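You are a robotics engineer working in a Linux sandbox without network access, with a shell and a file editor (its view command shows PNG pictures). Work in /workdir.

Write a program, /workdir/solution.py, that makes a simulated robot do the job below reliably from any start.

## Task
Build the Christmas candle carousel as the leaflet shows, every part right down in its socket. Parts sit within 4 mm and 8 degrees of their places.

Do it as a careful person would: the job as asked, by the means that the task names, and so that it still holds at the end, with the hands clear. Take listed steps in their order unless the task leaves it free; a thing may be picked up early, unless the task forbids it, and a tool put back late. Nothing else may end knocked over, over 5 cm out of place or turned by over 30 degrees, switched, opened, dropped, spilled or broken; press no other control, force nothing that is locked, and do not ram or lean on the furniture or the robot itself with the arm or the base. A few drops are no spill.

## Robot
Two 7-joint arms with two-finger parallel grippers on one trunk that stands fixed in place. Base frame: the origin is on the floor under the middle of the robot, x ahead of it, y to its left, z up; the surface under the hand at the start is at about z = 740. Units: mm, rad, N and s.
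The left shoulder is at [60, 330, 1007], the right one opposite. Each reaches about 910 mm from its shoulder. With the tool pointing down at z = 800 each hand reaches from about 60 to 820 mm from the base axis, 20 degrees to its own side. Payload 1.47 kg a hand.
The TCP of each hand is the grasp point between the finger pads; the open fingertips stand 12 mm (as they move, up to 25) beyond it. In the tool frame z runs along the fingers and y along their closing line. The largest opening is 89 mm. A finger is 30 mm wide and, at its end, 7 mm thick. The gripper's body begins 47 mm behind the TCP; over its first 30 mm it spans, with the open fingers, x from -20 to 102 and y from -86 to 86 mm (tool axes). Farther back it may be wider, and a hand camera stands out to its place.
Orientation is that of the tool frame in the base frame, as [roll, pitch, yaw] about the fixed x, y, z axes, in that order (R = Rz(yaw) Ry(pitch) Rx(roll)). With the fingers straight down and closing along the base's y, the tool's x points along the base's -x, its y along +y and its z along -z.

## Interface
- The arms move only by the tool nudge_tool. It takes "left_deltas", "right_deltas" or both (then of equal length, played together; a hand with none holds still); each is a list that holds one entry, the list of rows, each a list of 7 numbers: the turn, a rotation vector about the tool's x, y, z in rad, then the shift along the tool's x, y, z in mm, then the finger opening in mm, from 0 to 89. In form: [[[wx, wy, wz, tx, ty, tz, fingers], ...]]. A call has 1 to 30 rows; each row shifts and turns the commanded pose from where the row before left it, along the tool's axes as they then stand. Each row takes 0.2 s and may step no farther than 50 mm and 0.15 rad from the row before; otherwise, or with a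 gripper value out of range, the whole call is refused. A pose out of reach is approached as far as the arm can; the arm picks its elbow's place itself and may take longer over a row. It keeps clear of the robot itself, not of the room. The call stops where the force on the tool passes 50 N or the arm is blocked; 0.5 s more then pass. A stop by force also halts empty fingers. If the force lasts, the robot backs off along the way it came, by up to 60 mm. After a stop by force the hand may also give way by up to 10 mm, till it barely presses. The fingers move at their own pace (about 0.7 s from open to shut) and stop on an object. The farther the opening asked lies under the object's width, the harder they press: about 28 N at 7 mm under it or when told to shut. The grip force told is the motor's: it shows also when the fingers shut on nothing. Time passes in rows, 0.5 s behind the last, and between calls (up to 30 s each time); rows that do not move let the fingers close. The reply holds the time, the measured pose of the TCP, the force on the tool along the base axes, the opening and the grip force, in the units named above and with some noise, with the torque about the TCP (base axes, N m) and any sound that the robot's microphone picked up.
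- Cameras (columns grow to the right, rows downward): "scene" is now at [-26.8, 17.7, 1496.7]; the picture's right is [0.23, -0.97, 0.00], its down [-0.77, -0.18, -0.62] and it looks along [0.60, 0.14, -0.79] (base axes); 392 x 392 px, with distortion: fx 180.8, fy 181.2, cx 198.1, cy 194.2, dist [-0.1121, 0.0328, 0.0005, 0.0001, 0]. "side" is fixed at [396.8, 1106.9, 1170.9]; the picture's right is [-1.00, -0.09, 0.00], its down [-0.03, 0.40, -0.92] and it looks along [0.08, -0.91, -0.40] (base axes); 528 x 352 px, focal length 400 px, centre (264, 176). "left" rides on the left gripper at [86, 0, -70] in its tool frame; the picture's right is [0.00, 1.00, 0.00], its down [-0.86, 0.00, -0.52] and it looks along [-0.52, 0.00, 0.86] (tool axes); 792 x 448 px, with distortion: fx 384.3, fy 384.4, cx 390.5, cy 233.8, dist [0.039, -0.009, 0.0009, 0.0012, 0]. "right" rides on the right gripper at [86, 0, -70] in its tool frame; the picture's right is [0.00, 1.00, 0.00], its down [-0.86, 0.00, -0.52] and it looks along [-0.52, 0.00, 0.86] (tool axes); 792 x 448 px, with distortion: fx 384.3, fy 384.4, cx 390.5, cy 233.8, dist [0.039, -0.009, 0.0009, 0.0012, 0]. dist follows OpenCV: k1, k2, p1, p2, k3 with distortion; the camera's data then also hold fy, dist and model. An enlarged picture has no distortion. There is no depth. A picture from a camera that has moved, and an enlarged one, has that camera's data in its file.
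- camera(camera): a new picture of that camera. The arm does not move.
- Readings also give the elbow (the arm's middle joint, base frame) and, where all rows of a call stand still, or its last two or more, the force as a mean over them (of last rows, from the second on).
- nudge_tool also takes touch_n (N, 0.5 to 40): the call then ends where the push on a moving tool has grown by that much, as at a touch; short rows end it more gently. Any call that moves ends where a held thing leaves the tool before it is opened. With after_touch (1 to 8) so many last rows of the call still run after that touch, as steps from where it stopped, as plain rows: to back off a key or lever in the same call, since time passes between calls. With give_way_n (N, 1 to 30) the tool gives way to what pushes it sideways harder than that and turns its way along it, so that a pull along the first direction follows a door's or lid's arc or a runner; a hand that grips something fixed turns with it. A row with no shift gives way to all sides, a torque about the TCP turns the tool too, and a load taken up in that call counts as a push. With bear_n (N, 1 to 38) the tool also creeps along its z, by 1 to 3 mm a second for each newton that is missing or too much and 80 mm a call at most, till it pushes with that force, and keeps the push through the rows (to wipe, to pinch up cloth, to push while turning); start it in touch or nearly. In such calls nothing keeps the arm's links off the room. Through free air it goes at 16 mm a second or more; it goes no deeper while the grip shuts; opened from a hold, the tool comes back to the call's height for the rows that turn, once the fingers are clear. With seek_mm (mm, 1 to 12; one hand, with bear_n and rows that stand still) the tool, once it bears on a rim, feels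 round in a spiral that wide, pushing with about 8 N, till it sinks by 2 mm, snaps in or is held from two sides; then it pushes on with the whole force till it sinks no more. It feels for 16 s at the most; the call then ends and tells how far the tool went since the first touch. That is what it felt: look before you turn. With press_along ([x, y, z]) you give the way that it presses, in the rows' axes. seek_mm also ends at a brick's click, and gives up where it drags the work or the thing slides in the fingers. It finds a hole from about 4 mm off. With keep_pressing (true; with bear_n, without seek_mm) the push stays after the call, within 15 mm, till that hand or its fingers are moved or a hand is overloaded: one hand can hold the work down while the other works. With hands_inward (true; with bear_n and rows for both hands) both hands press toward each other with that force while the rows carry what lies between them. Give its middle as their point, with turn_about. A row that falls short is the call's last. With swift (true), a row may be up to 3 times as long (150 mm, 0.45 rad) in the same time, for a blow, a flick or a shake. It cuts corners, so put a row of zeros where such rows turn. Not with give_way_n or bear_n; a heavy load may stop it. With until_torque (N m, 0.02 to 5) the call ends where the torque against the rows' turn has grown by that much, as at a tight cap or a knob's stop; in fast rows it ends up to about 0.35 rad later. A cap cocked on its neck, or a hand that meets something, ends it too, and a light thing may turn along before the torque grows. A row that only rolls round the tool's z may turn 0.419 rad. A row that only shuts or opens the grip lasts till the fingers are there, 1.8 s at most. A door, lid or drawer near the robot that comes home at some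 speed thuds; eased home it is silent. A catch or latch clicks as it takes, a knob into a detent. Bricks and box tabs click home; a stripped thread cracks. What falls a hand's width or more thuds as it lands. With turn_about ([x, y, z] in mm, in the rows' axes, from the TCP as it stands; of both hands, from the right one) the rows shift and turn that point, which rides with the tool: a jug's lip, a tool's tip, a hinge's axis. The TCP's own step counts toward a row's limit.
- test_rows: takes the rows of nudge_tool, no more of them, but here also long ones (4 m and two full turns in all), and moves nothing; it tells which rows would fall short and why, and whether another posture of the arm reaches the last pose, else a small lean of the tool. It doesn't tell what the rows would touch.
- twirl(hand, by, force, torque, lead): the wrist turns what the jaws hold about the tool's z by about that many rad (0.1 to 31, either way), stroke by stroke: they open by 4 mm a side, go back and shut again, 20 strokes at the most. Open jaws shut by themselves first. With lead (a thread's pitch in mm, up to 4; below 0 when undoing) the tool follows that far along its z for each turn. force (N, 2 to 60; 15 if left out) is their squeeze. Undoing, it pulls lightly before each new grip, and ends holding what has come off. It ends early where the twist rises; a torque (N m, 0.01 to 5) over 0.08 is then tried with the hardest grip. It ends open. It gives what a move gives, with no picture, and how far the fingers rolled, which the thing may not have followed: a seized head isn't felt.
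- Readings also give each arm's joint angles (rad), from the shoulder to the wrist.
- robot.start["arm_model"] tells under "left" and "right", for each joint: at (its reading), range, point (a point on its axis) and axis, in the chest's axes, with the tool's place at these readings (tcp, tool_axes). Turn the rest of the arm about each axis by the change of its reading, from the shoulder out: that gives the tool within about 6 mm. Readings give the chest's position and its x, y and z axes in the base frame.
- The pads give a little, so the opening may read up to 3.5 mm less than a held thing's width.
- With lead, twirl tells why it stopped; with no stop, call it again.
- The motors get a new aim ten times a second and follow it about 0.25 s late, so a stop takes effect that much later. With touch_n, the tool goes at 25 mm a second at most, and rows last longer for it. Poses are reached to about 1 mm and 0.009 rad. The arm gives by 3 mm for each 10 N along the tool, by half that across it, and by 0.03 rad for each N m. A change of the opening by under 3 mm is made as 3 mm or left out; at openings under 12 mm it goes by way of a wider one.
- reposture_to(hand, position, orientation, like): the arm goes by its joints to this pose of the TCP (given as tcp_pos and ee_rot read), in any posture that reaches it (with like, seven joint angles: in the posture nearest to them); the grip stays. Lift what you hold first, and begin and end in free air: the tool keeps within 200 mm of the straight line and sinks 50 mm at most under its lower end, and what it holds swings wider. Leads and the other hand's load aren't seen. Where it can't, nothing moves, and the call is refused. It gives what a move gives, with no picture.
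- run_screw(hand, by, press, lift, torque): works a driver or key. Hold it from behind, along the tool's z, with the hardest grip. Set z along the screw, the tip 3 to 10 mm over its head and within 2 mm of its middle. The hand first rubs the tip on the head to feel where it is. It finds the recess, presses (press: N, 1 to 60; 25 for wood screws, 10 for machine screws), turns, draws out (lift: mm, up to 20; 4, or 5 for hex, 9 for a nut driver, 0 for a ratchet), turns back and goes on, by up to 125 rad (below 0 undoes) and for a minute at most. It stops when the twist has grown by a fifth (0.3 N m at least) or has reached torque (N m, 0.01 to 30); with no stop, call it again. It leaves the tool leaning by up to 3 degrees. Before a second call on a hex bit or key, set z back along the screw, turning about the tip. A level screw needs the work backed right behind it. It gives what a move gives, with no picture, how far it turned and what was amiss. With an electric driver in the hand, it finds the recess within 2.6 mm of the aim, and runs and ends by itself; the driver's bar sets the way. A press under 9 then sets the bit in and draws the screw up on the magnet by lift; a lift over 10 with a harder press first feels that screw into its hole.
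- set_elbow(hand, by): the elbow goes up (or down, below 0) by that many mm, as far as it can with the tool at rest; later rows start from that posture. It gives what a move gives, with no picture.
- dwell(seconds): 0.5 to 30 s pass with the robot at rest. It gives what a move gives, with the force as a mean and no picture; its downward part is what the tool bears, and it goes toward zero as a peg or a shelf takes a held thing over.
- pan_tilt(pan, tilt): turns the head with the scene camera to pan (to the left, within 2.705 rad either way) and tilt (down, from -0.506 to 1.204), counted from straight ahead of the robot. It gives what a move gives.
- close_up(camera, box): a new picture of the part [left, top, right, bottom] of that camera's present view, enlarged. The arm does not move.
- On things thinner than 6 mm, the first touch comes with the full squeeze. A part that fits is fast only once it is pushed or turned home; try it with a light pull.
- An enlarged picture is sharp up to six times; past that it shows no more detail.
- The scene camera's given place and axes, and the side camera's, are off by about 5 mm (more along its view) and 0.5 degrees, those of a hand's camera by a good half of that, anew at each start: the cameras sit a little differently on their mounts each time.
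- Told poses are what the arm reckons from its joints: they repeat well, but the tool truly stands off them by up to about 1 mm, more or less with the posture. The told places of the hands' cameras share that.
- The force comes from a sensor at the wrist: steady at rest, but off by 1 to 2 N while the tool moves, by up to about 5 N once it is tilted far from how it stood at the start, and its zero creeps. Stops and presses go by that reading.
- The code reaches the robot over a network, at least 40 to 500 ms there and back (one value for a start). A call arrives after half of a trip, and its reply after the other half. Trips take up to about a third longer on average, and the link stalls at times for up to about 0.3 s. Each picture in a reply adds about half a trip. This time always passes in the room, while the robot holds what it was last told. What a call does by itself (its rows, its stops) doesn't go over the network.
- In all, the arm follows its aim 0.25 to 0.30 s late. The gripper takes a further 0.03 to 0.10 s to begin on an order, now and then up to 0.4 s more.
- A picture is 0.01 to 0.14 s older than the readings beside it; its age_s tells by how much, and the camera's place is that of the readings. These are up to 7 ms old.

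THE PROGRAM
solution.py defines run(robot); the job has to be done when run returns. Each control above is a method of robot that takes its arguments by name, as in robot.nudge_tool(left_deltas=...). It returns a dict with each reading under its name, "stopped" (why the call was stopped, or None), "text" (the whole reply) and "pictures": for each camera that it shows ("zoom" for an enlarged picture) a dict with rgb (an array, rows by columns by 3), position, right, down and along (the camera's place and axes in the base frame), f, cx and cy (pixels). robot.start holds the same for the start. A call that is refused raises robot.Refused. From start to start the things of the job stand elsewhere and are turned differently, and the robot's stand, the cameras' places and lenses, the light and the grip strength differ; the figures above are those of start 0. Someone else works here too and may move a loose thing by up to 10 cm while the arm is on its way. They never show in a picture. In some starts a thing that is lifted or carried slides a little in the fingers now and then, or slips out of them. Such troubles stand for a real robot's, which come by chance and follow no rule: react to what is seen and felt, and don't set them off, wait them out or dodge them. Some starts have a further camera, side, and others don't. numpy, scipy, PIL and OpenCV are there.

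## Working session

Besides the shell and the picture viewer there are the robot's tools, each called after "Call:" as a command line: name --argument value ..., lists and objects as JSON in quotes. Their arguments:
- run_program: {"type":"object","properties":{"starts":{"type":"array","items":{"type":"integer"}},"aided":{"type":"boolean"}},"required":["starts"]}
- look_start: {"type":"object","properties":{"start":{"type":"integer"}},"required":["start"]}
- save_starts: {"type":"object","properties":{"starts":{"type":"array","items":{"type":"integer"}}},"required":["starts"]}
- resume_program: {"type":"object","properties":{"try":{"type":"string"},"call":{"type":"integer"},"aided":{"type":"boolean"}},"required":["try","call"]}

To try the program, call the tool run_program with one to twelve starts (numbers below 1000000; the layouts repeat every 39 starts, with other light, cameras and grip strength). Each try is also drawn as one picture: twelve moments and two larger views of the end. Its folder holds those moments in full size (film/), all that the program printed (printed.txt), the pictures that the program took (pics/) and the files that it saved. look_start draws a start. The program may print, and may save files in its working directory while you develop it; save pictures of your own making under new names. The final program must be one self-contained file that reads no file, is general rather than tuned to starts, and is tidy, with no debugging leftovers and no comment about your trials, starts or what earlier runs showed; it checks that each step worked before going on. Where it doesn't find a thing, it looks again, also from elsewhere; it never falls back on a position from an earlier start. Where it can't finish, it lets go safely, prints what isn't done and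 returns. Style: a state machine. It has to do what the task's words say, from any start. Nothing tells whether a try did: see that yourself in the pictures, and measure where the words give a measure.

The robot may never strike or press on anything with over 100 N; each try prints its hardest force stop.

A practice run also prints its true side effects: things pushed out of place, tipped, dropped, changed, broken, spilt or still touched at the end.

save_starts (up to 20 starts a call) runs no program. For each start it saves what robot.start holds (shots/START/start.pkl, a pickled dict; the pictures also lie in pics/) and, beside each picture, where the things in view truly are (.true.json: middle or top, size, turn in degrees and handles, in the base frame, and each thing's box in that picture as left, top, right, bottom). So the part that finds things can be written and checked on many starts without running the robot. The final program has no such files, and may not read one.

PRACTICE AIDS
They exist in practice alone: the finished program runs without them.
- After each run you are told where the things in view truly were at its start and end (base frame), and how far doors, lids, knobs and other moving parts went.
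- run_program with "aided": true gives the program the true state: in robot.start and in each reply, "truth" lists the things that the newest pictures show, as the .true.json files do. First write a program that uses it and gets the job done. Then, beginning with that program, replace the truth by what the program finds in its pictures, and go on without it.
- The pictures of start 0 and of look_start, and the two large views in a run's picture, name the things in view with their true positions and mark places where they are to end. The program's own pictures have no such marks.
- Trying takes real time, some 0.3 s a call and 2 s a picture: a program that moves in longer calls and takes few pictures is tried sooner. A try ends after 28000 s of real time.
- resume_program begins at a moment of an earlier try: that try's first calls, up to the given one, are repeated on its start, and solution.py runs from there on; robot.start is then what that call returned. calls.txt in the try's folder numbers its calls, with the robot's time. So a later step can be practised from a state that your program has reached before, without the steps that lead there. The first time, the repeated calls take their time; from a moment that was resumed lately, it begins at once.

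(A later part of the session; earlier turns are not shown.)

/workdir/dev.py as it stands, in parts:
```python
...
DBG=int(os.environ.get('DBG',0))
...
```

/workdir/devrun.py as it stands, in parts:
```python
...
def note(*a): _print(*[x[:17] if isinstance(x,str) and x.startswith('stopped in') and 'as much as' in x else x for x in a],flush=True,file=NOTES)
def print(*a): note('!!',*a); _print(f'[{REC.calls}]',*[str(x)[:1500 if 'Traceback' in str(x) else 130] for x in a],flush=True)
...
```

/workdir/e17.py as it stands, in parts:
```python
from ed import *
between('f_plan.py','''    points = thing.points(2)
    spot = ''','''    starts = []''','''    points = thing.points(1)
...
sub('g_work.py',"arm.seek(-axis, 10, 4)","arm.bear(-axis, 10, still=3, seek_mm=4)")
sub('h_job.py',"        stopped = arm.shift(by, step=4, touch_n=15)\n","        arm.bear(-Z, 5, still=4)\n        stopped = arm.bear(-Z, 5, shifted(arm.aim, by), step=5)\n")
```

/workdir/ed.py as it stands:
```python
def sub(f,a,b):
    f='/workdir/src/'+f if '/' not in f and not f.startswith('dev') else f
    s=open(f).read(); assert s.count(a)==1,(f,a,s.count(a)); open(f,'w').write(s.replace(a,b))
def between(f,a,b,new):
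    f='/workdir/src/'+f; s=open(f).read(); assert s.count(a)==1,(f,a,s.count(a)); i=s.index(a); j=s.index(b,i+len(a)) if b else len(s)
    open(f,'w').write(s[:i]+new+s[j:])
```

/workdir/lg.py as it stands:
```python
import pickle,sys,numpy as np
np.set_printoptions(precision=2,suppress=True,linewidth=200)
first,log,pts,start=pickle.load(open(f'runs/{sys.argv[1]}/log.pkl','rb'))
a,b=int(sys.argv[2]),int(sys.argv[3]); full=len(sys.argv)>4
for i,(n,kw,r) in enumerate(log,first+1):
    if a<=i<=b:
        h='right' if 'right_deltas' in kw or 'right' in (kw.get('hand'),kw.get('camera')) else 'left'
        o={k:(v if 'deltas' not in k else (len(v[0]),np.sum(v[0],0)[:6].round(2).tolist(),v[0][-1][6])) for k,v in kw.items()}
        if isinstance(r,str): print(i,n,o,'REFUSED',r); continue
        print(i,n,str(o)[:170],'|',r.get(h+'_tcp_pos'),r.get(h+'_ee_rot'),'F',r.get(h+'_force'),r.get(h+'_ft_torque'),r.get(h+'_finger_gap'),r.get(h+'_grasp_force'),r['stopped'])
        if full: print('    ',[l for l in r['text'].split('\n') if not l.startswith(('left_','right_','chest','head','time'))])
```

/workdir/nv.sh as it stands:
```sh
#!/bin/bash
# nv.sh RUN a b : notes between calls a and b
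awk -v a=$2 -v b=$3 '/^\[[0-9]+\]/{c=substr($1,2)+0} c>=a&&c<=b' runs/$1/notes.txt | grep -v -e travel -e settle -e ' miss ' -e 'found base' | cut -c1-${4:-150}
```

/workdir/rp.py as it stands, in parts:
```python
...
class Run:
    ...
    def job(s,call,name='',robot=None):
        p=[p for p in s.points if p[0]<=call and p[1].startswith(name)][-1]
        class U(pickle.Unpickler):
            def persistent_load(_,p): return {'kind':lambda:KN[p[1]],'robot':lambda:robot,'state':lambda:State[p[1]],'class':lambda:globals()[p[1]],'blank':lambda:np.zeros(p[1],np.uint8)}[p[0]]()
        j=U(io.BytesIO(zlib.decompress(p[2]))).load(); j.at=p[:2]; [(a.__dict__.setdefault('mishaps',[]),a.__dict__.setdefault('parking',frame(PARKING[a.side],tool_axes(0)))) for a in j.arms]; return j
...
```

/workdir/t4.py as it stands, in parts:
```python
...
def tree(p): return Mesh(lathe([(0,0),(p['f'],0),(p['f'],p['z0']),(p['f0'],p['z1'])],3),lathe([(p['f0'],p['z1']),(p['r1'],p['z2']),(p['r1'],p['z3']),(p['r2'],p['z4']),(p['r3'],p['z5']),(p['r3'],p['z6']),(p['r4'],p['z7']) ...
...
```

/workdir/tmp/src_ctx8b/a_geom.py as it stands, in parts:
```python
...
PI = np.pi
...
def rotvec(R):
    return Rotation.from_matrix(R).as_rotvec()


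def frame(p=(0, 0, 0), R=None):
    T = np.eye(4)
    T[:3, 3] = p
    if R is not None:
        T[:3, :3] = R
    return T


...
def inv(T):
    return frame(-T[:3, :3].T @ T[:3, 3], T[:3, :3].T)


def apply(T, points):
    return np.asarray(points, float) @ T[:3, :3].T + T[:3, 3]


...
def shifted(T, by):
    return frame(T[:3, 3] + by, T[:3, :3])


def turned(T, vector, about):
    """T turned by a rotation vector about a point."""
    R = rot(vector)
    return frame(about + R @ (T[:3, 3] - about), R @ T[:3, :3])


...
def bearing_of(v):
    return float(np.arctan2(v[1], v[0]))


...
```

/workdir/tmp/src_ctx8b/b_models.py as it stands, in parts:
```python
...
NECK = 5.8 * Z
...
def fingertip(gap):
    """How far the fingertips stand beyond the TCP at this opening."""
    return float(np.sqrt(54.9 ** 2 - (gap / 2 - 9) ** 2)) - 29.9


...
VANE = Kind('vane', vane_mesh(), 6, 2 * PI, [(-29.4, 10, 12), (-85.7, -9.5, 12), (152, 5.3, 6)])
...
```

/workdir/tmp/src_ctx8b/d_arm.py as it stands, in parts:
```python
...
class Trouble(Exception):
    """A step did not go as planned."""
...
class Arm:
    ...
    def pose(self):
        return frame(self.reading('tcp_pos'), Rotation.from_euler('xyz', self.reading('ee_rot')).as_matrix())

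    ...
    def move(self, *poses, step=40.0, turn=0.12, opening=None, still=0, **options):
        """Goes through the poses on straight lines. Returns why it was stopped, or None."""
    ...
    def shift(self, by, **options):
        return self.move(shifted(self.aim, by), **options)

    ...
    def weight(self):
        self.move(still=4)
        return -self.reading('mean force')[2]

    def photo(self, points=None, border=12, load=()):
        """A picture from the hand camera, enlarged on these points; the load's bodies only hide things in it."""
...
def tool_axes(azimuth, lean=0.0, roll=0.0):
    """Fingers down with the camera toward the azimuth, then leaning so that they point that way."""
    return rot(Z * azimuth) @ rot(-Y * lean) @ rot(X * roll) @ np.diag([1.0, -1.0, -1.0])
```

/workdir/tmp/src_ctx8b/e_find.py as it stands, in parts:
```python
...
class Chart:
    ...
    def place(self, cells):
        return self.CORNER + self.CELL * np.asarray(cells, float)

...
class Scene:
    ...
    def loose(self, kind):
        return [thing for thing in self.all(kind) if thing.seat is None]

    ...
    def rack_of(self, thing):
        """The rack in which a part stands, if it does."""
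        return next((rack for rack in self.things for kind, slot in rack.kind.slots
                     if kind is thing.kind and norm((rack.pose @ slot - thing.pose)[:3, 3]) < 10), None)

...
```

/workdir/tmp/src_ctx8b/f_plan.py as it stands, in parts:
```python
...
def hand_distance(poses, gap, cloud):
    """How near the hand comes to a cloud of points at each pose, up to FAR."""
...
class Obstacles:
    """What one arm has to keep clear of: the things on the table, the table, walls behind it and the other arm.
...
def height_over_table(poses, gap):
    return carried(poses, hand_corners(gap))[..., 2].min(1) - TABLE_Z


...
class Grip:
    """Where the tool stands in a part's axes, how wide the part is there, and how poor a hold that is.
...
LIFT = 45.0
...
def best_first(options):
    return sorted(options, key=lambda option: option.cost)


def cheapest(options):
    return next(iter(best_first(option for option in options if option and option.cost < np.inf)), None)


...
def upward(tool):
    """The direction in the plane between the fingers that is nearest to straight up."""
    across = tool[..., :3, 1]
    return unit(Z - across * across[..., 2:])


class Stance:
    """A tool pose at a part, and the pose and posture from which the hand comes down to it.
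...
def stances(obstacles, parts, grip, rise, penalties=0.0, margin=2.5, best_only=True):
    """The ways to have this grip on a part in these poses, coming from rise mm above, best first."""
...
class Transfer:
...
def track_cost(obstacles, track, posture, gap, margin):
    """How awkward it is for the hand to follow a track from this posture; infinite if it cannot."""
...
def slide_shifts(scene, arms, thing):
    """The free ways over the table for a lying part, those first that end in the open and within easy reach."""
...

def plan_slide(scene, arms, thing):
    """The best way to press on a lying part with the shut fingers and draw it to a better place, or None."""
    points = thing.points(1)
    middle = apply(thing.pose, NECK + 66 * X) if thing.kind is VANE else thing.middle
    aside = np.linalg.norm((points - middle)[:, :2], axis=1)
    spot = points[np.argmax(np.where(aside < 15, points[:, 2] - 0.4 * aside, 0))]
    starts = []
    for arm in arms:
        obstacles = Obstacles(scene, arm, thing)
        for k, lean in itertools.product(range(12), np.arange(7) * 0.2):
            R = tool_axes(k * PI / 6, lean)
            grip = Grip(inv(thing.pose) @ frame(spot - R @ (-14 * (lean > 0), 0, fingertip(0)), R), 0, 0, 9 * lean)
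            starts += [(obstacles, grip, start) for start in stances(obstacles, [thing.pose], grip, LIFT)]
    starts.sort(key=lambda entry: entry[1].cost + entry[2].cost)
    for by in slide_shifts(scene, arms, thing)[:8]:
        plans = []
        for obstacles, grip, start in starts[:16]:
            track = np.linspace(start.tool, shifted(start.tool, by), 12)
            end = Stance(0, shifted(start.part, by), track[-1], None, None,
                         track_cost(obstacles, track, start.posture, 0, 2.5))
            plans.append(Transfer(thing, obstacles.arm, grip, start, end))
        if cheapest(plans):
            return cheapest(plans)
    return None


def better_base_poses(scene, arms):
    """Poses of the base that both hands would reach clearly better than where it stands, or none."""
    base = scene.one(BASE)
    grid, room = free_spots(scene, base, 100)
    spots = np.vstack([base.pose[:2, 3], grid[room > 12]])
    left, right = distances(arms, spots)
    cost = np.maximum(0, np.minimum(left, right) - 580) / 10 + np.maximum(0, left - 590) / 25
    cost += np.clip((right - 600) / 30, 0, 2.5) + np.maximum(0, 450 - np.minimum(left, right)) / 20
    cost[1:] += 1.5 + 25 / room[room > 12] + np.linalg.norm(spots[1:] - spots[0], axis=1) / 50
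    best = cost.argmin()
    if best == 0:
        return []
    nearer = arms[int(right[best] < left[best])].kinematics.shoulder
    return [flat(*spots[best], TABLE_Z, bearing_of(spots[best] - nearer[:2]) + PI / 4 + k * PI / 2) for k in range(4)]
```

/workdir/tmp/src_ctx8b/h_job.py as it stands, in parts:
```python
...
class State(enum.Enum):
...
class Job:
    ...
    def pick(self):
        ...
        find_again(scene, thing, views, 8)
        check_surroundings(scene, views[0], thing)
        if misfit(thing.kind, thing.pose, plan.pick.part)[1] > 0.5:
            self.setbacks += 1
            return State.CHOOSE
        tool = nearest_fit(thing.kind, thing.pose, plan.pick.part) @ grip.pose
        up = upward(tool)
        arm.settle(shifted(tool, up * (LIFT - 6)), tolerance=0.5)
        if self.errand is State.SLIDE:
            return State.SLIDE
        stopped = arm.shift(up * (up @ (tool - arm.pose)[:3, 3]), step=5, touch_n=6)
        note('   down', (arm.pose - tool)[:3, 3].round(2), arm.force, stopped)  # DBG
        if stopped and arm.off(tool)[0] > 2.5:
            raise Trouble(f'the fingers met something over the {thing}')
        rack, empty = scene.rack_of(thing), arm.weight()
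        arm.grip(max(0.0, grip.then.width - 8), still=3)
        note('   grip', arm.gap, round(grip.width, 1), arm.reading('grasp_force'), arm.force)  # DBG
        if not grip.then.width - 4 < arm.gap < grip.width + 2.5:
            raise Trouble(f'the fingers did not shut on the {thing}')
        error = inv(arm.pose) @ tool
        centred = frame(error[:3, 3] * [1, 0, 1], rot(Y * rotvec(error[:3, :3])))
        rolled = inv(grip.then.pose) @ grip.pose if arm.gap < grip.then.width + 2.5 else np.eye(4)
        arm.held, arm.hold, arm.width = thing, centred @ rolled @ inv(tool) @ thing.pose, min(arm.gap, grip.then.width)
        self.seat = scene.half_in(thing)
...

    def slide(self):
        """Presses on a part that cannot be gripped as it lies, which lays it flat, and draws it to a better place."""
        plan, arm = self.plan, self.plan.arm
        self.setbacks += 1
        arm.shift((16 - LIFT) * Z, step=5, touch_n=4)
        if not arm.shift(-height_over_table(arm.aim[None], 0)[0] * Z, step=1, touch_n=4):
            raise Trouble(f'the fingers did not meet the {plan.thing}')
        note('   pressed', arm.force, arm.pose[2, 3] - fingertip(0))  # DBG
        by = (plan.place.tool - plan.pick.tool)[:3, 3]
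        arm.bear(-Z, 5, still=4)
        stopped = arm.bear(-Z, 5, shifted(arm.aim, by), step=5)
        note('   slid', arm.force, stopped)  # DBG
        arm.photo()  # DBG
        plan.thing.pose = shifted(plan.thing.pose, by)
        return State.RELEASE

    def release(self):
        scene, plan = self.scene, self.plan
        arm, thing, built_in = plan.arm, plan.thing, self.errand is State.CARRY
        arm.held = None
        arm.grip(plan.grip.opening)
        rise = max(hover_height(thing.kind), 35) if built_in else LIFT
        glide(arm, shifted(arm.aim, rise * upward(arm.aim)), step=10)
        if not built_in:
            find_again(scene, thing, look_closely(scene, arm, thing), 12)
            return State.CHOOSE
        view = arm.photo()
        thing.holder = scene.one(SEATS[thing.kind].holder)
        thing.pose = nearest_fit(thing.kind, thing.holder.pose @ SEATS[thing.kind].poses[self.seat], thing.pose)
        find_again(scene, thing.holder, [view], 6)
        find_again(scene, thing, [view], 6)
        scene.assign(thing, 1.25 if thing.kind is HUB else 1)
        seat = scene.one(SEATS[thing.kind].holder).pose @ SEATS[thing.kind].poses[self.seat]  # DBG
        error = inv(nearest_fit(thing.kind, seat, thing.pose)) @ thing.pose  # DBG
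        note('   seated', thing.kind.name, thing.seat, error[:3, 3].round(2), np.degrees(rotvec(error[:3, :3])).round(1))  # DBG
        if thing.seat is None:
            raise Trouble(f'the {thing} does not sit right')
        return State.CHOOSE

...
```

View /workdir/tmp/m.png

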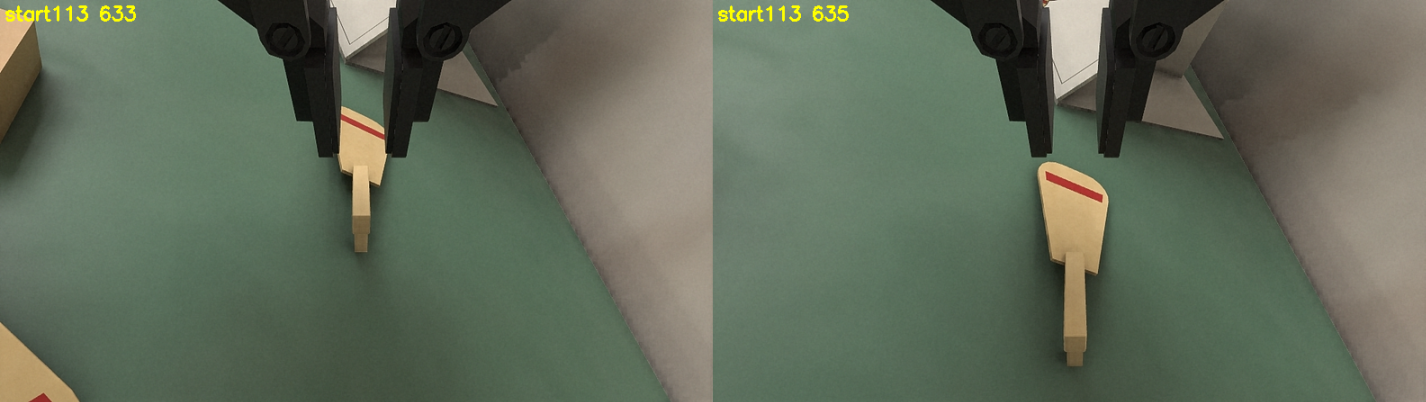

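```bash
cd /workdir
cat > e20.py <<'E'
from ed import *
between('f_plan.py','def plan_slide(','def better_base_poses(','''def rough_grip(thing, square_on, spot, turn):
    """The grip with the tool turned so about a spot, as low as the table allows, or None if it would miss the part."""
    points = thing.points(2)
    for opening in (22, 34, 46, 60):
        low = min(height_over_table(square_on[None], gap)[0] for gap in (18, opening))
        then = shifted(square_on, Z * max(0, 1.5 - low))
        tool = turned(then, Z * turn, spot)
        if hand_distance(np.linspace(tool, shifted(tool, 24 * upward(tool)), 3), opening, points).min() > 3:
            x, y, z = apply(inv(tool), points).T
            bite = np.minimum(15 - np.abs(x), fingertip(opening) - z)[np.abs(y) < opening / 2].max(initial=0)
            cost = 8 / max(bite, 0.1) + 3 * turn ** 2 + 2 * (1 + tool[2, 2]) + 6 * tool[2, 1] ** 2 + opening / 40
            then = Grip(inv(thing.pose) @ then, 18, opening, cost)
            return Grip(inv(thing.pose) @ tool, 18, opening, cost, then) if bite > 1.5 else None
    return None


def rough_grips(thing):
    """Grips that only do to draw a lying part along. Those that are taken askew turn it as the fingers shut."""
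    vane = thing.kind is VANE
    spots = [NECK + 14 * X, NECK + 52 * X] if vane else np.outer((0.4, 1, 1.6), thing.kind.mesh.middle)
    along = bearing_of(thing.pose[:3, 0 if vane else 2])
    grips = []
    for spot, azimuth, lean, roll in itertools.product(apply(thing.pose, spots), (along, along + PI),
                                                       np.arange(-2, 7) / 5, (0, -0.3, 0.3, -0.55, 0.55)):
        R = tool_axes(azimuth, lean, roll)
        square_on = frame(spot - R @ (-8 * np.sign(lean), 0, fingertip(18) - 7), R)
        grips += [rough_grip(thing, square_on, spot, turn) for turn in (0, -0.45, 0.45, -0.9, 0.9)]
    return best_first(filter(None, grips))


def plan_slide(scene, arms, thing):
    """The best way to pinch a lying part anyhow and draw it to a better place, or None."""
    obstacles = [Obstacles(scene, arm, thing) for arm in arms]
    starts = []
    for grip, around in itertools.product(rough_grips(thing), obstacles):
        pinched = thing.pose @ grip.pose @ inv(grip.then.pose)
        for start in stances(around, [thing.pose], grip, LIFT) if len(starts) < 40 else ():
            start.cost += 4 * (around.tree.query(apply(pinched, thing.kind.mesh.V))[0].min() < 4)
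            starts.append((around, grip, start, pinched))
    starts.sort(key=lambda entry: entry[1].cost + entry[2].cost)
    for by in slide_shifts(scene, arms, thing)[:8]:
        plans = []
        for around, grip, start, pinched in starts[:16]:
            track = np.linspace(start.tool, shifted(start.tool, by), 12)
            cost = track_cost(around, track, start.posture, grip.opening, 2.5)
            end = Stance(0, shifted(pinched, by), track[-1], None, None, cost)
            plans.append(Transfer(thing, around.arm, grip, start, end))
        if cheapest(plans):
            return cheapest(plans)
    return None


''')
sub('h_job.py','''        if self.errand is State.SLIDE:
            return State.SLIDE
        stopped = arm.shift(up''','''        stopped = arm.shift(up''')
sub('h_job.py','''        rack, empty = scene.rack_of(thing), arm.weight()
''','''        if self.errand is State.SLIDE:
            return State.SLIDE
        rack, empty = scene.rack_of(thing), arm.weight()
''')
between('h_job.py','    def slide(self):','    def release(self):','''    def slide(self):
        """Pinches a part that cannot be gripped soundly as it lies, and draws it to a better place."""
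        plan, arm = self.plan, self.plan.arm
        self.setbacks += 1
        arm.mishaps.append(plan.pick.tool)
        arm.photo()  # DBG
        arm.grip(0, still=3)
        arm.photo()  # DBG
        note('   pinched', arm.gap, arm.force, plan.grip.opening)  # DBG
        if arm.gap < 1:
            raise Trouble(f'the fingers did not shut on the {plan.thing}')
        raised = shifted(arm.aim, 3 * Z)
        stopped = arm.move(raised, shifted(raised, (plan.place.tool - plan.pick.tool)[:3, 3]), step=6, touch_n=8)
        note('   slid', arm.gap, arm.force, stopped)  # DBG
        arm.photo()  # DBG
        plan.thing.pose = arm.pose @ inv(plan.grip.then.pose)
        return State.RELEASE

''')
E
python e20.py && cat > t50.py <<'E'
from rp import *
import time
for run,c in (('028_start60',688),('028_start64',663),('033_start113',867),('033_start77',820)):
    R=Run(run); job=R.job(c,'CHOOSE'); t0=time.time(); 
    th=job.scene.loose(VANE)[0]; p=plan_slide(job.scene,job.arms,th); t1=time.time()
    if not p: print(run,'none'); continue
    T=p.pick.tool; loc=inv(th.pose)@T
    print(run,job.at,th,p.arm.side,'cost',round(p.cost,1),round(p.grip.cost,1),'open',p.grip.opening,'turn',np.degrees(rotvec((p.grip.pose@inv(p.grip.then.pose))[:3,:3])).round(),'tip',apply(loc,(0,0,20)).round(),'z',T[:3,2].round(2),'y',T[:3,1].round(2),'by',(p.place.tool-p.pick.tool)[:3,3].round(),p.pick.posture.round(1),round(t1-t0))
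E
python t50.py
```

```text
028_start60 (688, 'CHOOSE') vane at [612, -462, 752] right cost 2.6 1.4 open 34 turn [0. 0. 0.] tip [52.  2.  6.] z [-0. -0. -1.] y [-0.38 -0.92 -0.  ] by [46. 19.  0.] [-0.2  0.5  0.   1.8  0.   0.8  0.2] 5
028_start64 (663, 'CHOOSE') vane at [894, -123, 747] right cost 9.8 4.4 open 46 turn [0. 0. 0.] tip [21. -4. 14.] z [ 0.62 -0.04 -0.79] y [-0.65 -0.59 -0.48] by [-139.   57.    0.] [ 0.3  1.1 -0.1  1.  -0.4  0.4  1.6] 5
033_start113 (866, 'CHOOSE') vane at [855, -147, 749] right cost 7.9 4.2 open 46 turn [  3. -12.  23.] tip [20.  8. -1.] z [ 0.42  0.21 -0.88] y [ 0.82 -0.51  0.27] by [-106.  106.    0.] [ 0.1  1.1  0.   1.   0.2  0.6 -1. ] 5
033_start77 (820, 'CHOOSE') vane at [859, -106, 746] right cost 7.0 3.3 open 34 turn [0. 0. 0.] tip [ 6. -2. 12.] z [ 0.51  0.62 -0.59] y [ 0.86 -0.36  0.36] by [-106. -106.    0.] [ 0.1  1.1  0.3  1.1  1.   0.4 -2.1] 5
```

```bash
cd /workdir && cat runs/033_start86/printed.txt | cut -c1-200; python lg.py 033_start86 243 254 | cut -c1-330;  python lg.py 033_start86 440 449 | cut -c1-330; ./nv.sh 033_start86 40 260 260 | grep -v "settle\|travel" | head -60
```

```text
[2] drops [('turntable', 0), ('tree', 1)]
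[68] drop turntable at [616, 93, 901]
[70] CARRY: the turntable has slipped from the left hand
[99] SURVEY: not found: turntable
[138] PICK: the turntable at [617, 88, 834] is not where it was
[177] PICK: the left hand did not arrive: out of reach
[214] PICK: the left hand did not arrive: out of reach
[252] PICK: the left hand was stopped: stopped (left hand): the force on the tool passed its limit at 80 N (the readings are from after 
[291] PICK: the turntable at [665, 100, 824] is not where it was
[329] PICK: the fingers met something over the base at [628, 77, 762]
[368] PICK: the fingers met something over the base at [627, 77, 761]
[406] PICK: the turntable at [661, 94, 827] is not where it was
[447] PICK: the left hand was stopped: stopped in row 3 (left hand): the force on the tool passed its limit at 56 N (the readings are fr
[485] PICK: the turntable at [669, 86, 828] is not where it was
[490] Not done, still to be built in: 1 x turntable, 3 x tree, 4 x post, 1 x cross, 4 x candle, 1 x hub, 6 x vane
243 reposture_to {'hand': 'right', 'position': [514.6561911326057, -227.97941355002365, 1069.2347993751669], 'like': [0.15007521345724115, 0.010954269233349356, 0.03719408186134389, 1.723 | [514.4, -227.6, 1069.0] [-3.058, 0.044, 0.464] F [0.2, -0.3, 0.2] [0.03, 0.01, -0.01] 13.6 0.1 None
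244 reposture_to {'hand': 'right', 'position': [551.7684552975055, -106.56980344194508, 1072.0097593117903], 'like': [0.1781504269144823, 0.3569085384666988, 0.030388163722687777, 1.33556 | [552.3, -105.9, 1072.7] [-3.14, -0.541, 2.166] F [0.3, 0.0, 0.1] [-0.01, 0.01, 0.02] 13.6 0.1 None
245 close_up {'camera': 'right', 'box': [0, 0, 792, 448]} | None None F None None None None None
246 reposture_to {'hand': 'right', 'position': [428.0915779873159, -112.20787608510884, 1092.225216996477], 'like': [0.5292271754015155, -0.32674099138448576, -0.000886475239153201, 2.066 | [428.0, -112.6, 1091.9] [3.142, -0.19, 0.59] F [0.0, 0.3, 0.0] [-0.05, 0.0, 0.0] 13.6 0.1 None
247 close_up {'camera': 'right', 'box': [0, 0, 792, 448]} | None None F None None None None None
248 reposture_to {'hand': 'right', 'position': [416.00740389445, -291.4446396996694, 1113.5071790063998], 'like': [0.09501253032103008, -0.47316711697422653, 0.007002982764508647, 2.09418 | [415.4, -292.6, 1113.1] [3.135, -0.094, 0.296] F [0.3, -0.3, 0.0] [0.02, 0.05, 0.0] 13.6 0.1 None
249 reposture_to {'hand': 'right', 'position': [330.0, -420.0, 1130.0], 'like': [-0.3209749393579399, -0.620334233948453, 5.9655290172928655e-06, 2.122370092305691, 2.362401665666074e-05, | [330.0, -419.1, 1130.3] [-3.142, -0.003, 0.004] F [0.3, -0.1, 0.1] [0.0, 0.03, 0.01] 13.6 0.2 None
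250 nudge_tool {'left_deltas': (1, [0.0, 0.0, 0.0, 0.0, 0.0, 0.0], 30.041658299320442)} | [329.9, 420.2, 1129.9] [-3.141, 0.002, 0.0] F [0.2, -0.5, 0.5] [0.07, 0.05, -0.02] 29.6 0.1 None
251 reposture_to {'hand': 'left', 'position': [542.4615711052645, 305.56456945969427, 1037.7262852591325], 'like': [0.059410295726550544, 0.014919550541725224, -0.005736482336818948, 1.81 | [542.4, 306.2, 1038.3] [-3.138, 0.004, -0.471] F [-0.1, -0.5, 0.3] [0.08, -0.01, -0.01] 29.6 0.1 None
252 reposture_to {'hand': 'left', 'position': [627.0203626683384, 76.48759124988241, 834.072147194603], 'like': [0.4238205914531011, 0.6478391010834504, -0.0014729646736378952, 1.51835953 | [625.4, 83.4, 841.3] [-3.14, 0.019, -0.927] F [-1.3, 0.6, 3.1] [0.1, -0.11, 0.02] 29.6 0.2 stopped (left hand): the force on the tool passed
253 nudge_tool {'left_deltas': (2, [0.0, 0.0, 0.0, 0.0, 0.0, 0.0], 30.041658299320442)} | [625.4, 83.3, 841.3] [-3.138, 0.018, -0.927] F [-1.0, 0.7, 2.8] [0.07, -0.09, 0.0] 29.6 0.3 None
254 nudge_tool {'left_deltas': (6, [0.0, 0.0, 0.0, -0.85, -0.0, -44.99], 30.041658299320442), 'touch_n': 10} | [625.5, 83.0, 886.1] [-3.14, 0.019, -0.927] F [-0.3, 0.0, 0.1] [0.0, -0.03, 0.0] 29.6 0.0 None
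440 reposture_to {'hand': 'left', 'position': [542.5562716554111, 304.97584230488667, 1038.9812199972005], 'like': [0.057965361145890903, 0.012435054998943151, -0.005720795436251466, 1.81 | [543.6, 304.1, 1039.5] [-3.138, 0.005, -0.737] F [0.7, -0.4, 1.1] [0.0, 0.1, 0.0] 29.6 0.0 None
441 reposture_to {'hand': 'left', 'position': [627.6107579978614, 76.48512526768152, 835.0754173944997], 'like': [0.4179307222917818, 0.6478701099978864, 0.000558409127497068, 1.515403047 | [627.8, 75.0, 837.0] [-3.141, -0.004, -1.47] F [-1.8, -0.1, 4.3] [0.09, 0.0, 0.0] 29.9 0.0 None
442 close_up {'camera': 'left', 'box': [0, 0, 792, 448]} | None None F None None None None None
443 nudge_tool {'left_deltas': (2, [0.0, -0.0, -0.0, -0.9, -0.27, 6.25], 30.041658299320442)} | [627.2, 76.1, 833.4] [-3.138, -0.007, -1.466] F [-4.3, -0.8, 8.1] [-0.02, -0.1, 0.11] 30.4 0.2 None
444 nudge_tool {'left_deltas': (2, [-0.0, 0.0, 0.0, -0.96, -1.45, 7.24], 30.041658299320442)} | [628.7, 75.9, 833.2] [-3.126, -0.009, -1.463] F [-12.0, 1.2, 19.3] [0.11, -0.29, 0.3] 30.4 0.0 None
445 nudge_tool {'left_deltas': (2, [-0.01, -0.01, 0.01, -1.45, 0.77, 9.48], 30.041658299320442)} | [629.9, 75.3, 833.0] [-3.116, -0.007, -1.468] F [-13.7, 1.2, 30.4] [-0.01, -0.47, 0.59] 29.9 0.1 None
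446 nudge_tool {'left_deltas': (2, [-0.07, -0.02, 0.01, -3.07, 4.17, 11.33], 30.041658299320442)} | [632.8, 74.9, 834.7] [3.135, -0.003, -1.476] F [-9.9, -0.4, 42.5] [-0.02, -1.17, 0.49] 29.9 0.1 None
447 nudge_tool {'left_deltas': (3, [-0.02, -0.02, -0.0, -5.05, 11.29, 17.34], 30.041658299320442)} | [628.9, 76.2, 833.6] [-3.11, -0.014, -1.485] F [-2.9, -0.1, 5.7] [0.04, 0.05, 0.03] 26.9 0.1 stopped in row 3 (left hand): the force on the tool passed its limit at 56 N (the readings are from after the stop); the commanded pose 
448 nudge_tool {'left_deltas': (2, [0.0, 0.0, 0.0, 0.0, 0.0, 0.0], 30.041658299320442)} | [629.2, 76.3, 833.3] [-3.123, -0.007, -1.486] F [-1.4, 0.2, 4.3] [0.01, 0.01, -0.01] 30.4 0.0 None
449 nudge_tool {'left_deltas': (6, [0.0, 0.0, 0.0, 0.63, -0.0, -45.0], 30.041658299320442), 'touch_n': 10} | [628.7, 75.3, 878.2] [-3.124, -0.007, -1.487] F [0.0, -0.3, 0.6] [0.04, 0.01, -0.02] 29.9 0.1 None
[46] SET_DOWN t=104 real=277
   down [-0.3   0.24 -0.04] [ 0.6 -0.5 -2.6] stopped in row 7 
[50] RELEASE t=109 real=284
[53] CHOOSE t=112 real=288
[53] PICK t=112 real=292
   plan turntable at [508, 192, 832] left CARRY 4.7 lean 0 cost 0.5
   found turntable at [508, 192, 832] [-0.24  0.31  1.23] [0.3 0.2 0.2] z 740.99 0.86 0.95 912
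   down [-0.52  0.11  0.4 ] [-0.1 -0.4  0.3] None
   grip 4.8 4.7 26.2 [-0.4 -0.7  0.4]
   lifted 4.8 [-0.4 -0.6 -0.5] 0.8
   hold [-0.01 -0.39  0.64] [0.1 0.1 0.2] 0.9 0.89 0.95 864
[67] CARRY t=134 real=312
!! drop turntable at [616, 93, 901]
!! CARRY: the turntable has slipped from the left hand
[70] RECOVER t=139 real=316
[72] SURVEY t=142 real=319
   review turntable at [616, 93, 901] [ 2.1 -1.7 -0.5] 0.49 0.49
   scene leaflet at [1016, 9, 870]; base at [628, 77, 762]; cross at [588, 523, 748]; post rack at [740, 385, 751]; vane rack at [738, -186, 749]; post at [768, 404, 816]; post at [775, 449, 815]; post at [760, 359, 815]; post at [752, 314, 814]; candle at [70
!! SURVEY: not found: turntable
[99] RECOVER t=184 real=461
[99] SURVEY t=184 real=461
   review base at [628, 77, 762] [-0.  -0.2 -1.5] 0.82 0.68
   weak turntable at [617, 88, 834] 1.32
   scene leaflet at [1016, 9, 870]; base at [628, 77, 760]; cross at [588, 523, 748]; post rack at [740, 386, 751]; vane rack at [738, -186, 750]; post at [768, 404, 816]; post at [776, 449, 816]; post at [760, 359, 815]; post at [752, 314, 815]; candle at [70
[130] CHOOSE t=262 real=588
[130] PICK t=262 real=589
   plan turntable at [617, 88, 834] left CARRY 4.7 lean 0 cost 0.5
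   found turntable at [617, 88, 834] [-2.52 13.02 -0.96] [ 1.   3.7 -5.1] z 740.66 0.53 0.7 805
!! PICK: the turntable at [617, 88, 834] is not where it was
[138] RECOVER t=302 real=614
[140] SURVEY t=309 real=617
   posture [-0.15 -0.    0.15  0.    0.   -0.   -0.  ]
   posture [-0.31  0.    0.31 -0.    0.01  0.   -0.  ]
   review turntable at [617, 88, 834] [-0.5  3.9  0.2] 0.54 0.55
   weak turntable at [643, 125, 828] 1.39
   scene leaflet at [1016, 9, 871]; base at [627, 77, 762]; cross at [588, 523, 748]; post rack at [741, 386, 750]; vane rack at [737, -188, 751]; post at [767, 404, 816]; post at [774, 449, 816]; post at [760, 359, 815]; post at [752, 313, 815]; candle at [70
[169] CHOOSE t=352 real=781
[169] PICK t=352 real=781
   plan turntable at [643, 125, 828] left CARRY 4.7 lean 10 cost 0.6
!! PICK: the left hand did not arrive: out of reach
[177] RECOVER t=392 real=803
[179] SURVEY t=397 real=805
   review turntable at [643, 125, 828] [ 7.2 -3.  -0.2] 0.49 0.54
   scene leaflet at [1016, 9, 871]; base at [628, 76, 761]; cross at [588, 523, 747]; post rack at [740, 385, 750]; vane rack at [738, -187, 751]; post at [768, 404, 816]; post at [775, 449, 816]; post at [760, 359, 815]; post at [752, 313, 814]; candle at [70
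[207] CHOOSE t=438 real=961
[207] PICK t=438 real=961
   plan base at [628, 76, 761] left SET_DOWN 16.0 lean 0 cost 0.8
!! PICK: the left hand did not arrive: out of reach
[214] RECOVER t=479 real=981
[216] SURVEY t=482 real=984
   scene leaflet at [1016, 9, 871]; base at [627, 77, 761]; cross at [589, 524, 747]; post rack at [740, 386, 751]; vane rack at [737, -187, 751]; post at [768, 404, 815]; post at [775, 449, 816]; post at [760, 359, 815]; post at [752, 313, 814]; candle at [70
[247] CHOOSE t=532 real=1149
[247] PICK t=532 real=1150
   plan base at [627, 77, 761] left SET_DOWN 16.0 lean 0 cost 0.8
!! PICK: the left hand was stopped: stopped (left hand): the force on the tool passed its limit at 80 N (the readings are from after the stop); the commanded pose is now the measured one
[252] RECOVER t=570 real=1165
[254] SURVEY t=575 real=1168
   review base at [627, 77, 761] [ 0.3 -0.9  1.7] 0.83 0.7
   weak turntable at [665, 100, 824] 1.33
   scene leaflet at [1017, 9, 871]; base at [628, 76, 762]; cross at [588, 523, 747]; post rack at [740, 385, 750]; vane rack at [738, -187, 750]; post at [767, 404, 815]; post at [775, 449, 815]; post at [760, 358, 814]; post at [752, 313, 814]; candle at [70
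```

```bash
cd /workdir && cat zv.py; H=160 python zv.py 4 4 033_start86:72-99:620,85,800
```

```text
"""zv.py cols RUN:a-b:x,y[,z] ... crops round a world point from the views between calls a and b (best n)"""
from rp import *
ims=[]
for a in sys.argv[3:]:
    r,cs,p=a.split(':'); R=Run(*r.split('+')); lo,hi=map(int,cs.split('-')); p=np.r_[list(map(float,p.split(','))),748][:3]
    vs=[R.view(c) for c in R.shots(lo,hi)]; vs=[v for v in vs if v.inside(v.project(p),30) and apply(inv(v.T),p)[2]>0]
    vs=sorted(vs,key=lambda v:-v.scale_at(p))[:int(sys.argv[2])]
    for v in vs:
        u=v.project(p); h=int(float(os.environ.get('H',75))*v.scale_at(p)); im=cv2.getRectSubPix(np.ascontiguousarray(v.rgb[...,::-1]),(2*h,2*h),tuple(map(float,u)))
        im=up(cv2.resize(im,(380,380),interpolation=cv2.INTER_CUBIC)); cv2.putText(im,f'{r[-8:]} {v.call}',(5,22),0,0.7,(0,255,255),2); ims.append(im)
show(ims,int(sys.argv[1]),1)
```

View /workdir/tmp/m.png

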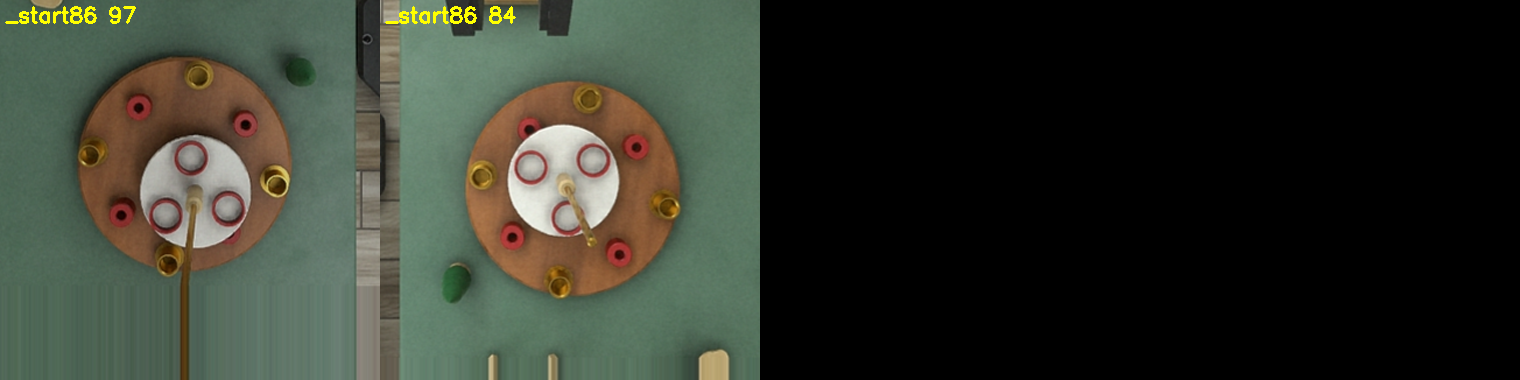

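```bash
cd /workdir && for s in 97 115 95 78; do echo == $s; cat runs/033_start$s/printed.txt | cut -c1-150; done; ./nv.sh 033_start115 200 420 200 | grep -v "settle\|travel\|posture" | head -90
```

```text
== 97
[2] drops [('post', 0), ('candle', 0)]
[183] drop post at [731, 352, 918]
[185] CARRY: the post has slipped from the left hand
[246] PICK: the post at [706, 380, 814] has been moved
[334] PICK: the post at [886, -79, 791] is not where it was
[364] SURVEY: not found: post
[392] CHOOSE: no hand can take a post to its seat
[421] CHOOSE: no hand can take a post to its seat
[447] CHOOSE: no hand can take a post to its seat
[481] PICK: the post at [901, -84, 784] is not where it was
[514] CHOOSE: no hand can take a post to its seat
[541] CHOOSE: no hand can take a post to its seat
[571] CHOOSE: no hand can take a post to its seat
[598] CHOOSE: no hand can take a post to its seat
[660] PICK: the post at [933, -94, 767] is not where it was
[694] PICK: the post at [933, -94, 767] is not where it was
[700] Not done, still to be built in: 1 x post, 1 x cross, 4 x candle, 1 x hub, 6 x vane
== 115
[2] drops [('post', 1), ('candle', 3)]
[179] drop post at [650, 203, 860]
[181] CARRY: the post has slipped from the left hand
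[290] INSERT: the base at [572, 64, 760] is not where it was
[325] INSERT: the base at [572, 63, 759] is not where it was
[431] RELEASE: the cross at [572, 64, 889] is not where it was
[460] SURVEY: not found: post, tree
[488] CHOOSE: no hand can take a tree to its seat
[517] CHOOSE: no hand can take a tree to its seat
[544] CHOOSE: no hand can take a tree to its seat
[574] CHOOSE: no hand can take a tree to its seat
[603] CHOOSE: no hand can take a tree to its seat
[631] CHOOSE: no hand can take a tree to its seat
[661] CHOOSE: no hand can take a tree to its seat
[688] CHOOSE: no hand can take a tree to its seat
[716] CHOOSE: no hand can take a tree to its seat
[741] CHOOSE: no hand can take a tree to its seat
[742] Not done, still to be built in: 1 x tree, 1 x post, 1 x cross, 4 x candle, 1 x hub, 6 x vane
== 95
[2] drops [('hub', 0), ('candle', 3)]
[429] drop candle at [660, 247, 953]
[431] CARRY: the candle has slipped from the left hand
[477] CHOOSE: no hand can take a candle to its seat
[551] drop hub at [626, 90, 1001]
[553] CARRY: the hub has slipped from the left hand
[602] RELEASE: the hub at [557, 14, 811] is not where it was
[640] PICK: the hub at [588, -351, 768] is not where it was
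[670] CHOOSE: no hand can take a hub to its seat
[706] PICK: the hub at [686, -86, 767] is not where it was
[743] PICK: the hub at [685, -86, 769] is not where it was
[773] CHOOSE: no hand can take a hub to its seat
[803] CHOOSE: no hand can take a hub to its seat
[830] CHOOSE: no hand can take a hub to its seat
[858] CHOOSE: no hand can take a hub to its seat
[884] CHOOSE: no hand can take a hub to its seat
[885] Not done, still to be built in: 1 x hub, 6 x vane
== 78
[2] drops [('candle', 0), ('hub', 0)]
[249] PICK: the cross at [444, 569, 744] is not where it was
[330] drop candle at [648, 206, 873]
[332] CARRY: the candle has slipped from the left hand
[489] drop hub at [552, -103, 917]
[491] CARRY: the hub has slipped from the left hand
[580] INSERT: the hub does not find its seat
[644] INSERT: the hub does not find its seat
[683] RELEASE: the hub at [566, -18, 767] is not where it was
[760] RELEASE: the hub at [559, 158, 940] is not where it was
[810] RELEASE: the hub at [732, 191, 788] is not where it was
[883] INSERT: the hub does not find its seat
[950] INSERT: the hub does not find its seat
[1031] INSERT: the hub does not find its seat
[1098] INSERT: the hub does not find its seat
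[1183] INSERT: the hub does not find its seat
[1193] Not done, still to be built in: 1 x hub, 6 x vane
[210] CHOOSE t=444 real=811
[210] PICK t=444 real=813
   plan post at [659, 405, 814] left CARRY 16.1 lean -10 cost 0.9
   found post at [659, 405, 814] [-1.29  1.14 -0.4 ] [0.7 1.  0.2] z 746.76 0.81 1.0 241
   around vane at [560, -119, 760] 0.58 0.05
   down [ 0.09  0.37 -0.79] [-0.1  0.2 -0.2] None
   grip 15.2 16.1 21.3 [-0.1  0.1 -0.2]
   drawn 0.02 0.42
   lifted 15.2 [-0.1  0.1 -0.6] 0.3
   hold [0.55 0.34 0.99] [-0.2  0.4  0. ] 0.86 0.76 0.95 431
[227] CARRY t=492 real=843
[229] INSERT t=497 real=848
   hold [ 0.07  0.23 -0.17] [-0.1 -0.1 -0.1] 0.88 0.83 0.96 434
   around vane at [582, -300, 749] 0.45 0.05
   in 0 [-0.83 -0.25  0.37] [-0.2  0.   0. ] stopped in row 13
[236] RELEASE t=508 real=861
   found post at [628, 104, 828] [-0.   -0.05  0.6 ] [ 0.2 -0.1  0.1] z 761.32 0.86 0.98 255
   seated post 3 [-0.02 -0.05  0.6 ] [ 0.1 -0.1  0. ]
[239] CHOOSE t=512 real=868
[239] PICK t=512 real=868
   plan post at [658, 360, 813] left CARRY 16.1 lean 0 cost 0.8
   found post at [658, 360, 813] [-0.   -0.9  -0.02] [-0.5  0.   4.7] z 745.73 0.76 0.99 212
   down [-0.    0.05  0.79] [-0.4  0.1 -0.2] None
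   grip 15.7 16.1 17.1 [-0.3  0.2 -0.4]
   drawn 0.02 0.26
   lifted 15.7 [-0.5  0.1 -0.9] 0.6
   hold [-0.03  0.56  0.86] [-0.3  0.3  0.1] 0.83 0.79 0.97 463
[250] CARRY t=533 real=884
[253] INSERT t=541 real=891
   hold [ 0.38 -0.09 -0.69] [ 0.  -0.2  0.1] 0.87 0.85 0.97 464
   in 0 [-0.86 -0.75  0.71] [-0.2  0.   0. ] stopped in row 13
[266] RELEASE t=561 real=908
   found post at [516, 24, 828] [-0.06 -0.11  0.14] [-0.1 -0.3  0.1] z 760.98 0.9 0.95 240
   seated post 1 [-0.07 -0.1   0.14] [-0.1 -0.2 -0. ]
[269] CHOOSE t=565 real=916
[269] PICK t=565 real=919
   plan post at [555, 189, 749] right CARRY 16.1 lean -60 cost 5.2
   found post at [555, 189, 749] [ 2.16 -0.24 -1.98] [ 0.8  1.2 -0.1] z 746.98 0.94 1.0 494
   down [-0.01  0.46  0.26] [0.3 0.1 0. ] None
   grip 15.2 16.1 21.3 [0.3 0.1 0.1]
   lifted 15.2 [ 0.1  0.2 -0.5] 0.5
   slid? 0.88 0.63 0.94 0.81 [-0.4  0.3 -2.1]
   hold [ 0.23  0.98 -0.34] [-0.1  1.4  0.5] 0.94 0.81 0.98 344
[286] CARRY t=596 real=944
[288] INSERT t=604 real=949
   hold [-0.01  0.13 -0.3 ] [-0.1  0.7 -0. ] 0.94 0.81 0.99 347
!! INSERT: the base at [572, 64, 760] is not where it was
[290] RECOVER t=604 real=952
[291] SURVEY t=608 real=955
   review base at [572, 64, 760] [ 0.4 -1.2 -0.9] 0.67 0.92
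   review turntable at [568, 67, 853] [ 1.4  0.  -0.3] 0.69 0.92
   review tree at [578, 37, 820] [-0.2 -0.3  0.6] 0.52 0.77
   review tree at [591, 88, 819] [0.2 0.1 1.2] 0.66 0.73
   review tree at [539, 73, 818] [ 0.4 -0.2 -0.2] 0.63 0.64
   scene leaflet at [894, 96, 871]; base at [572, 63, 759]; turntable at [568, 67, 853]*; cross at [487, 476, 746]; post rack at [632, 339, 748]; vane rack at [626, -185, 749]; post at [612, 8, 828]*;
[319] CARRY t=664 real=1040
[323] INSERT t=691 real=1059
   hold [-0.53 -0.38  0.75] [ 0.1 -0.3 -0.2] 0.93 0.81 0.97 350
!! INSERT: the base at [572, 63, 759] is not where it was
[325] RECOVER t=691 real=1062
[326] SURVEY t=696 real=1064
   review vane at [624, -120, 763] [-0.   1.7  0.3] 0.63 0.9
   review tree at [579, 34, 819] [-0.  -0.4  0.2] 0.7 0.75
   review tree at [591, 86, 819] [ 0.1  0.2 -3.6] 0.68 0.76
   review tree at [540, 70, 818] [-0.1  0.3 -0.9] 0.63 0.76
   scene leaflet at [895, 97, 870]; base at [572, 64, 759]; turntable at [569, 63, 852]*; cross at [487, 476, 746]; post rack at [633, 338, 748]; vane rack at [624, -185, 749]; post at [613, 8, 828]*;
[357] SET_DOWN t=757 real=1200
   down [ 0.21  0.75 -2.6 ] [ 0.3 -0.1  0.7] stopped in row 8 
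[360] RELEASE t=785 real=1218
   found post at [648, -403, 746] [ 0.24 -0.56  0.26] [ 1.4 -0.1  0.2] z 746.13 0.96 1.0 494
[365] CHOOSE t=791 real=1224
[365] PICK t=791 real=1225
   plan post at [648, -403, 747] right CARRY 14.4 lean -60 cost 5.3
   found post at [648, -403, 747] [-0.23  0.2   1.4 ] [-1.2 -0.2 -0. ] z 747.53 0.96 1.0 573
   down [0.16 0.49 0.37] [ 0.2 -0.1  0.3] None
   grip 15.2 14.4 22.1 [ 0.2 -0.1  0.3]
   lifted 15.2 [ 0.2 -0.1  0.1] 0.2
   slid? 0.91 0.73 0.92 0.77 [ 0.  -0.3 -0. ]
   hold [-0.16  0.16  0.21] [-0.1 -0.1  0. ] 0.91 0.73 0.98 311
[377] CARRY t=810 real=1241
[381] INSERT t=822 real=1254
   hold [-0.49 -0.12  1.17] [ 0.1 -0.9  0.1] 0.89 0.79 0.98 313
   in 0 [ 0.47 -0.7   0.53] [0.1 0.1 0.7] stopped in row 14
[386] RELEASE t=831 real=1268
   found post at [534, 119, 828] [-0.21  0.5   0.17] [ 0.3  0.5 -0.4] z 761.16 0.94 0.97 350
   seated post 0 [ 0.4  -0.36  0.17] [-0.1 -0.5 -0. ]
[389] CHOOSE t=834 real=1276
[389] PICK t=834 real=1282
   plan cross at [487, 476, 746] left CARRY 16.0 lean 0 cost 1.4
   found cross at [487, 476, 746] [ 1.81  0.54 -1.39] [-0.1 -0.3 -0.1] z 738.62 0.75 0.98 709
```

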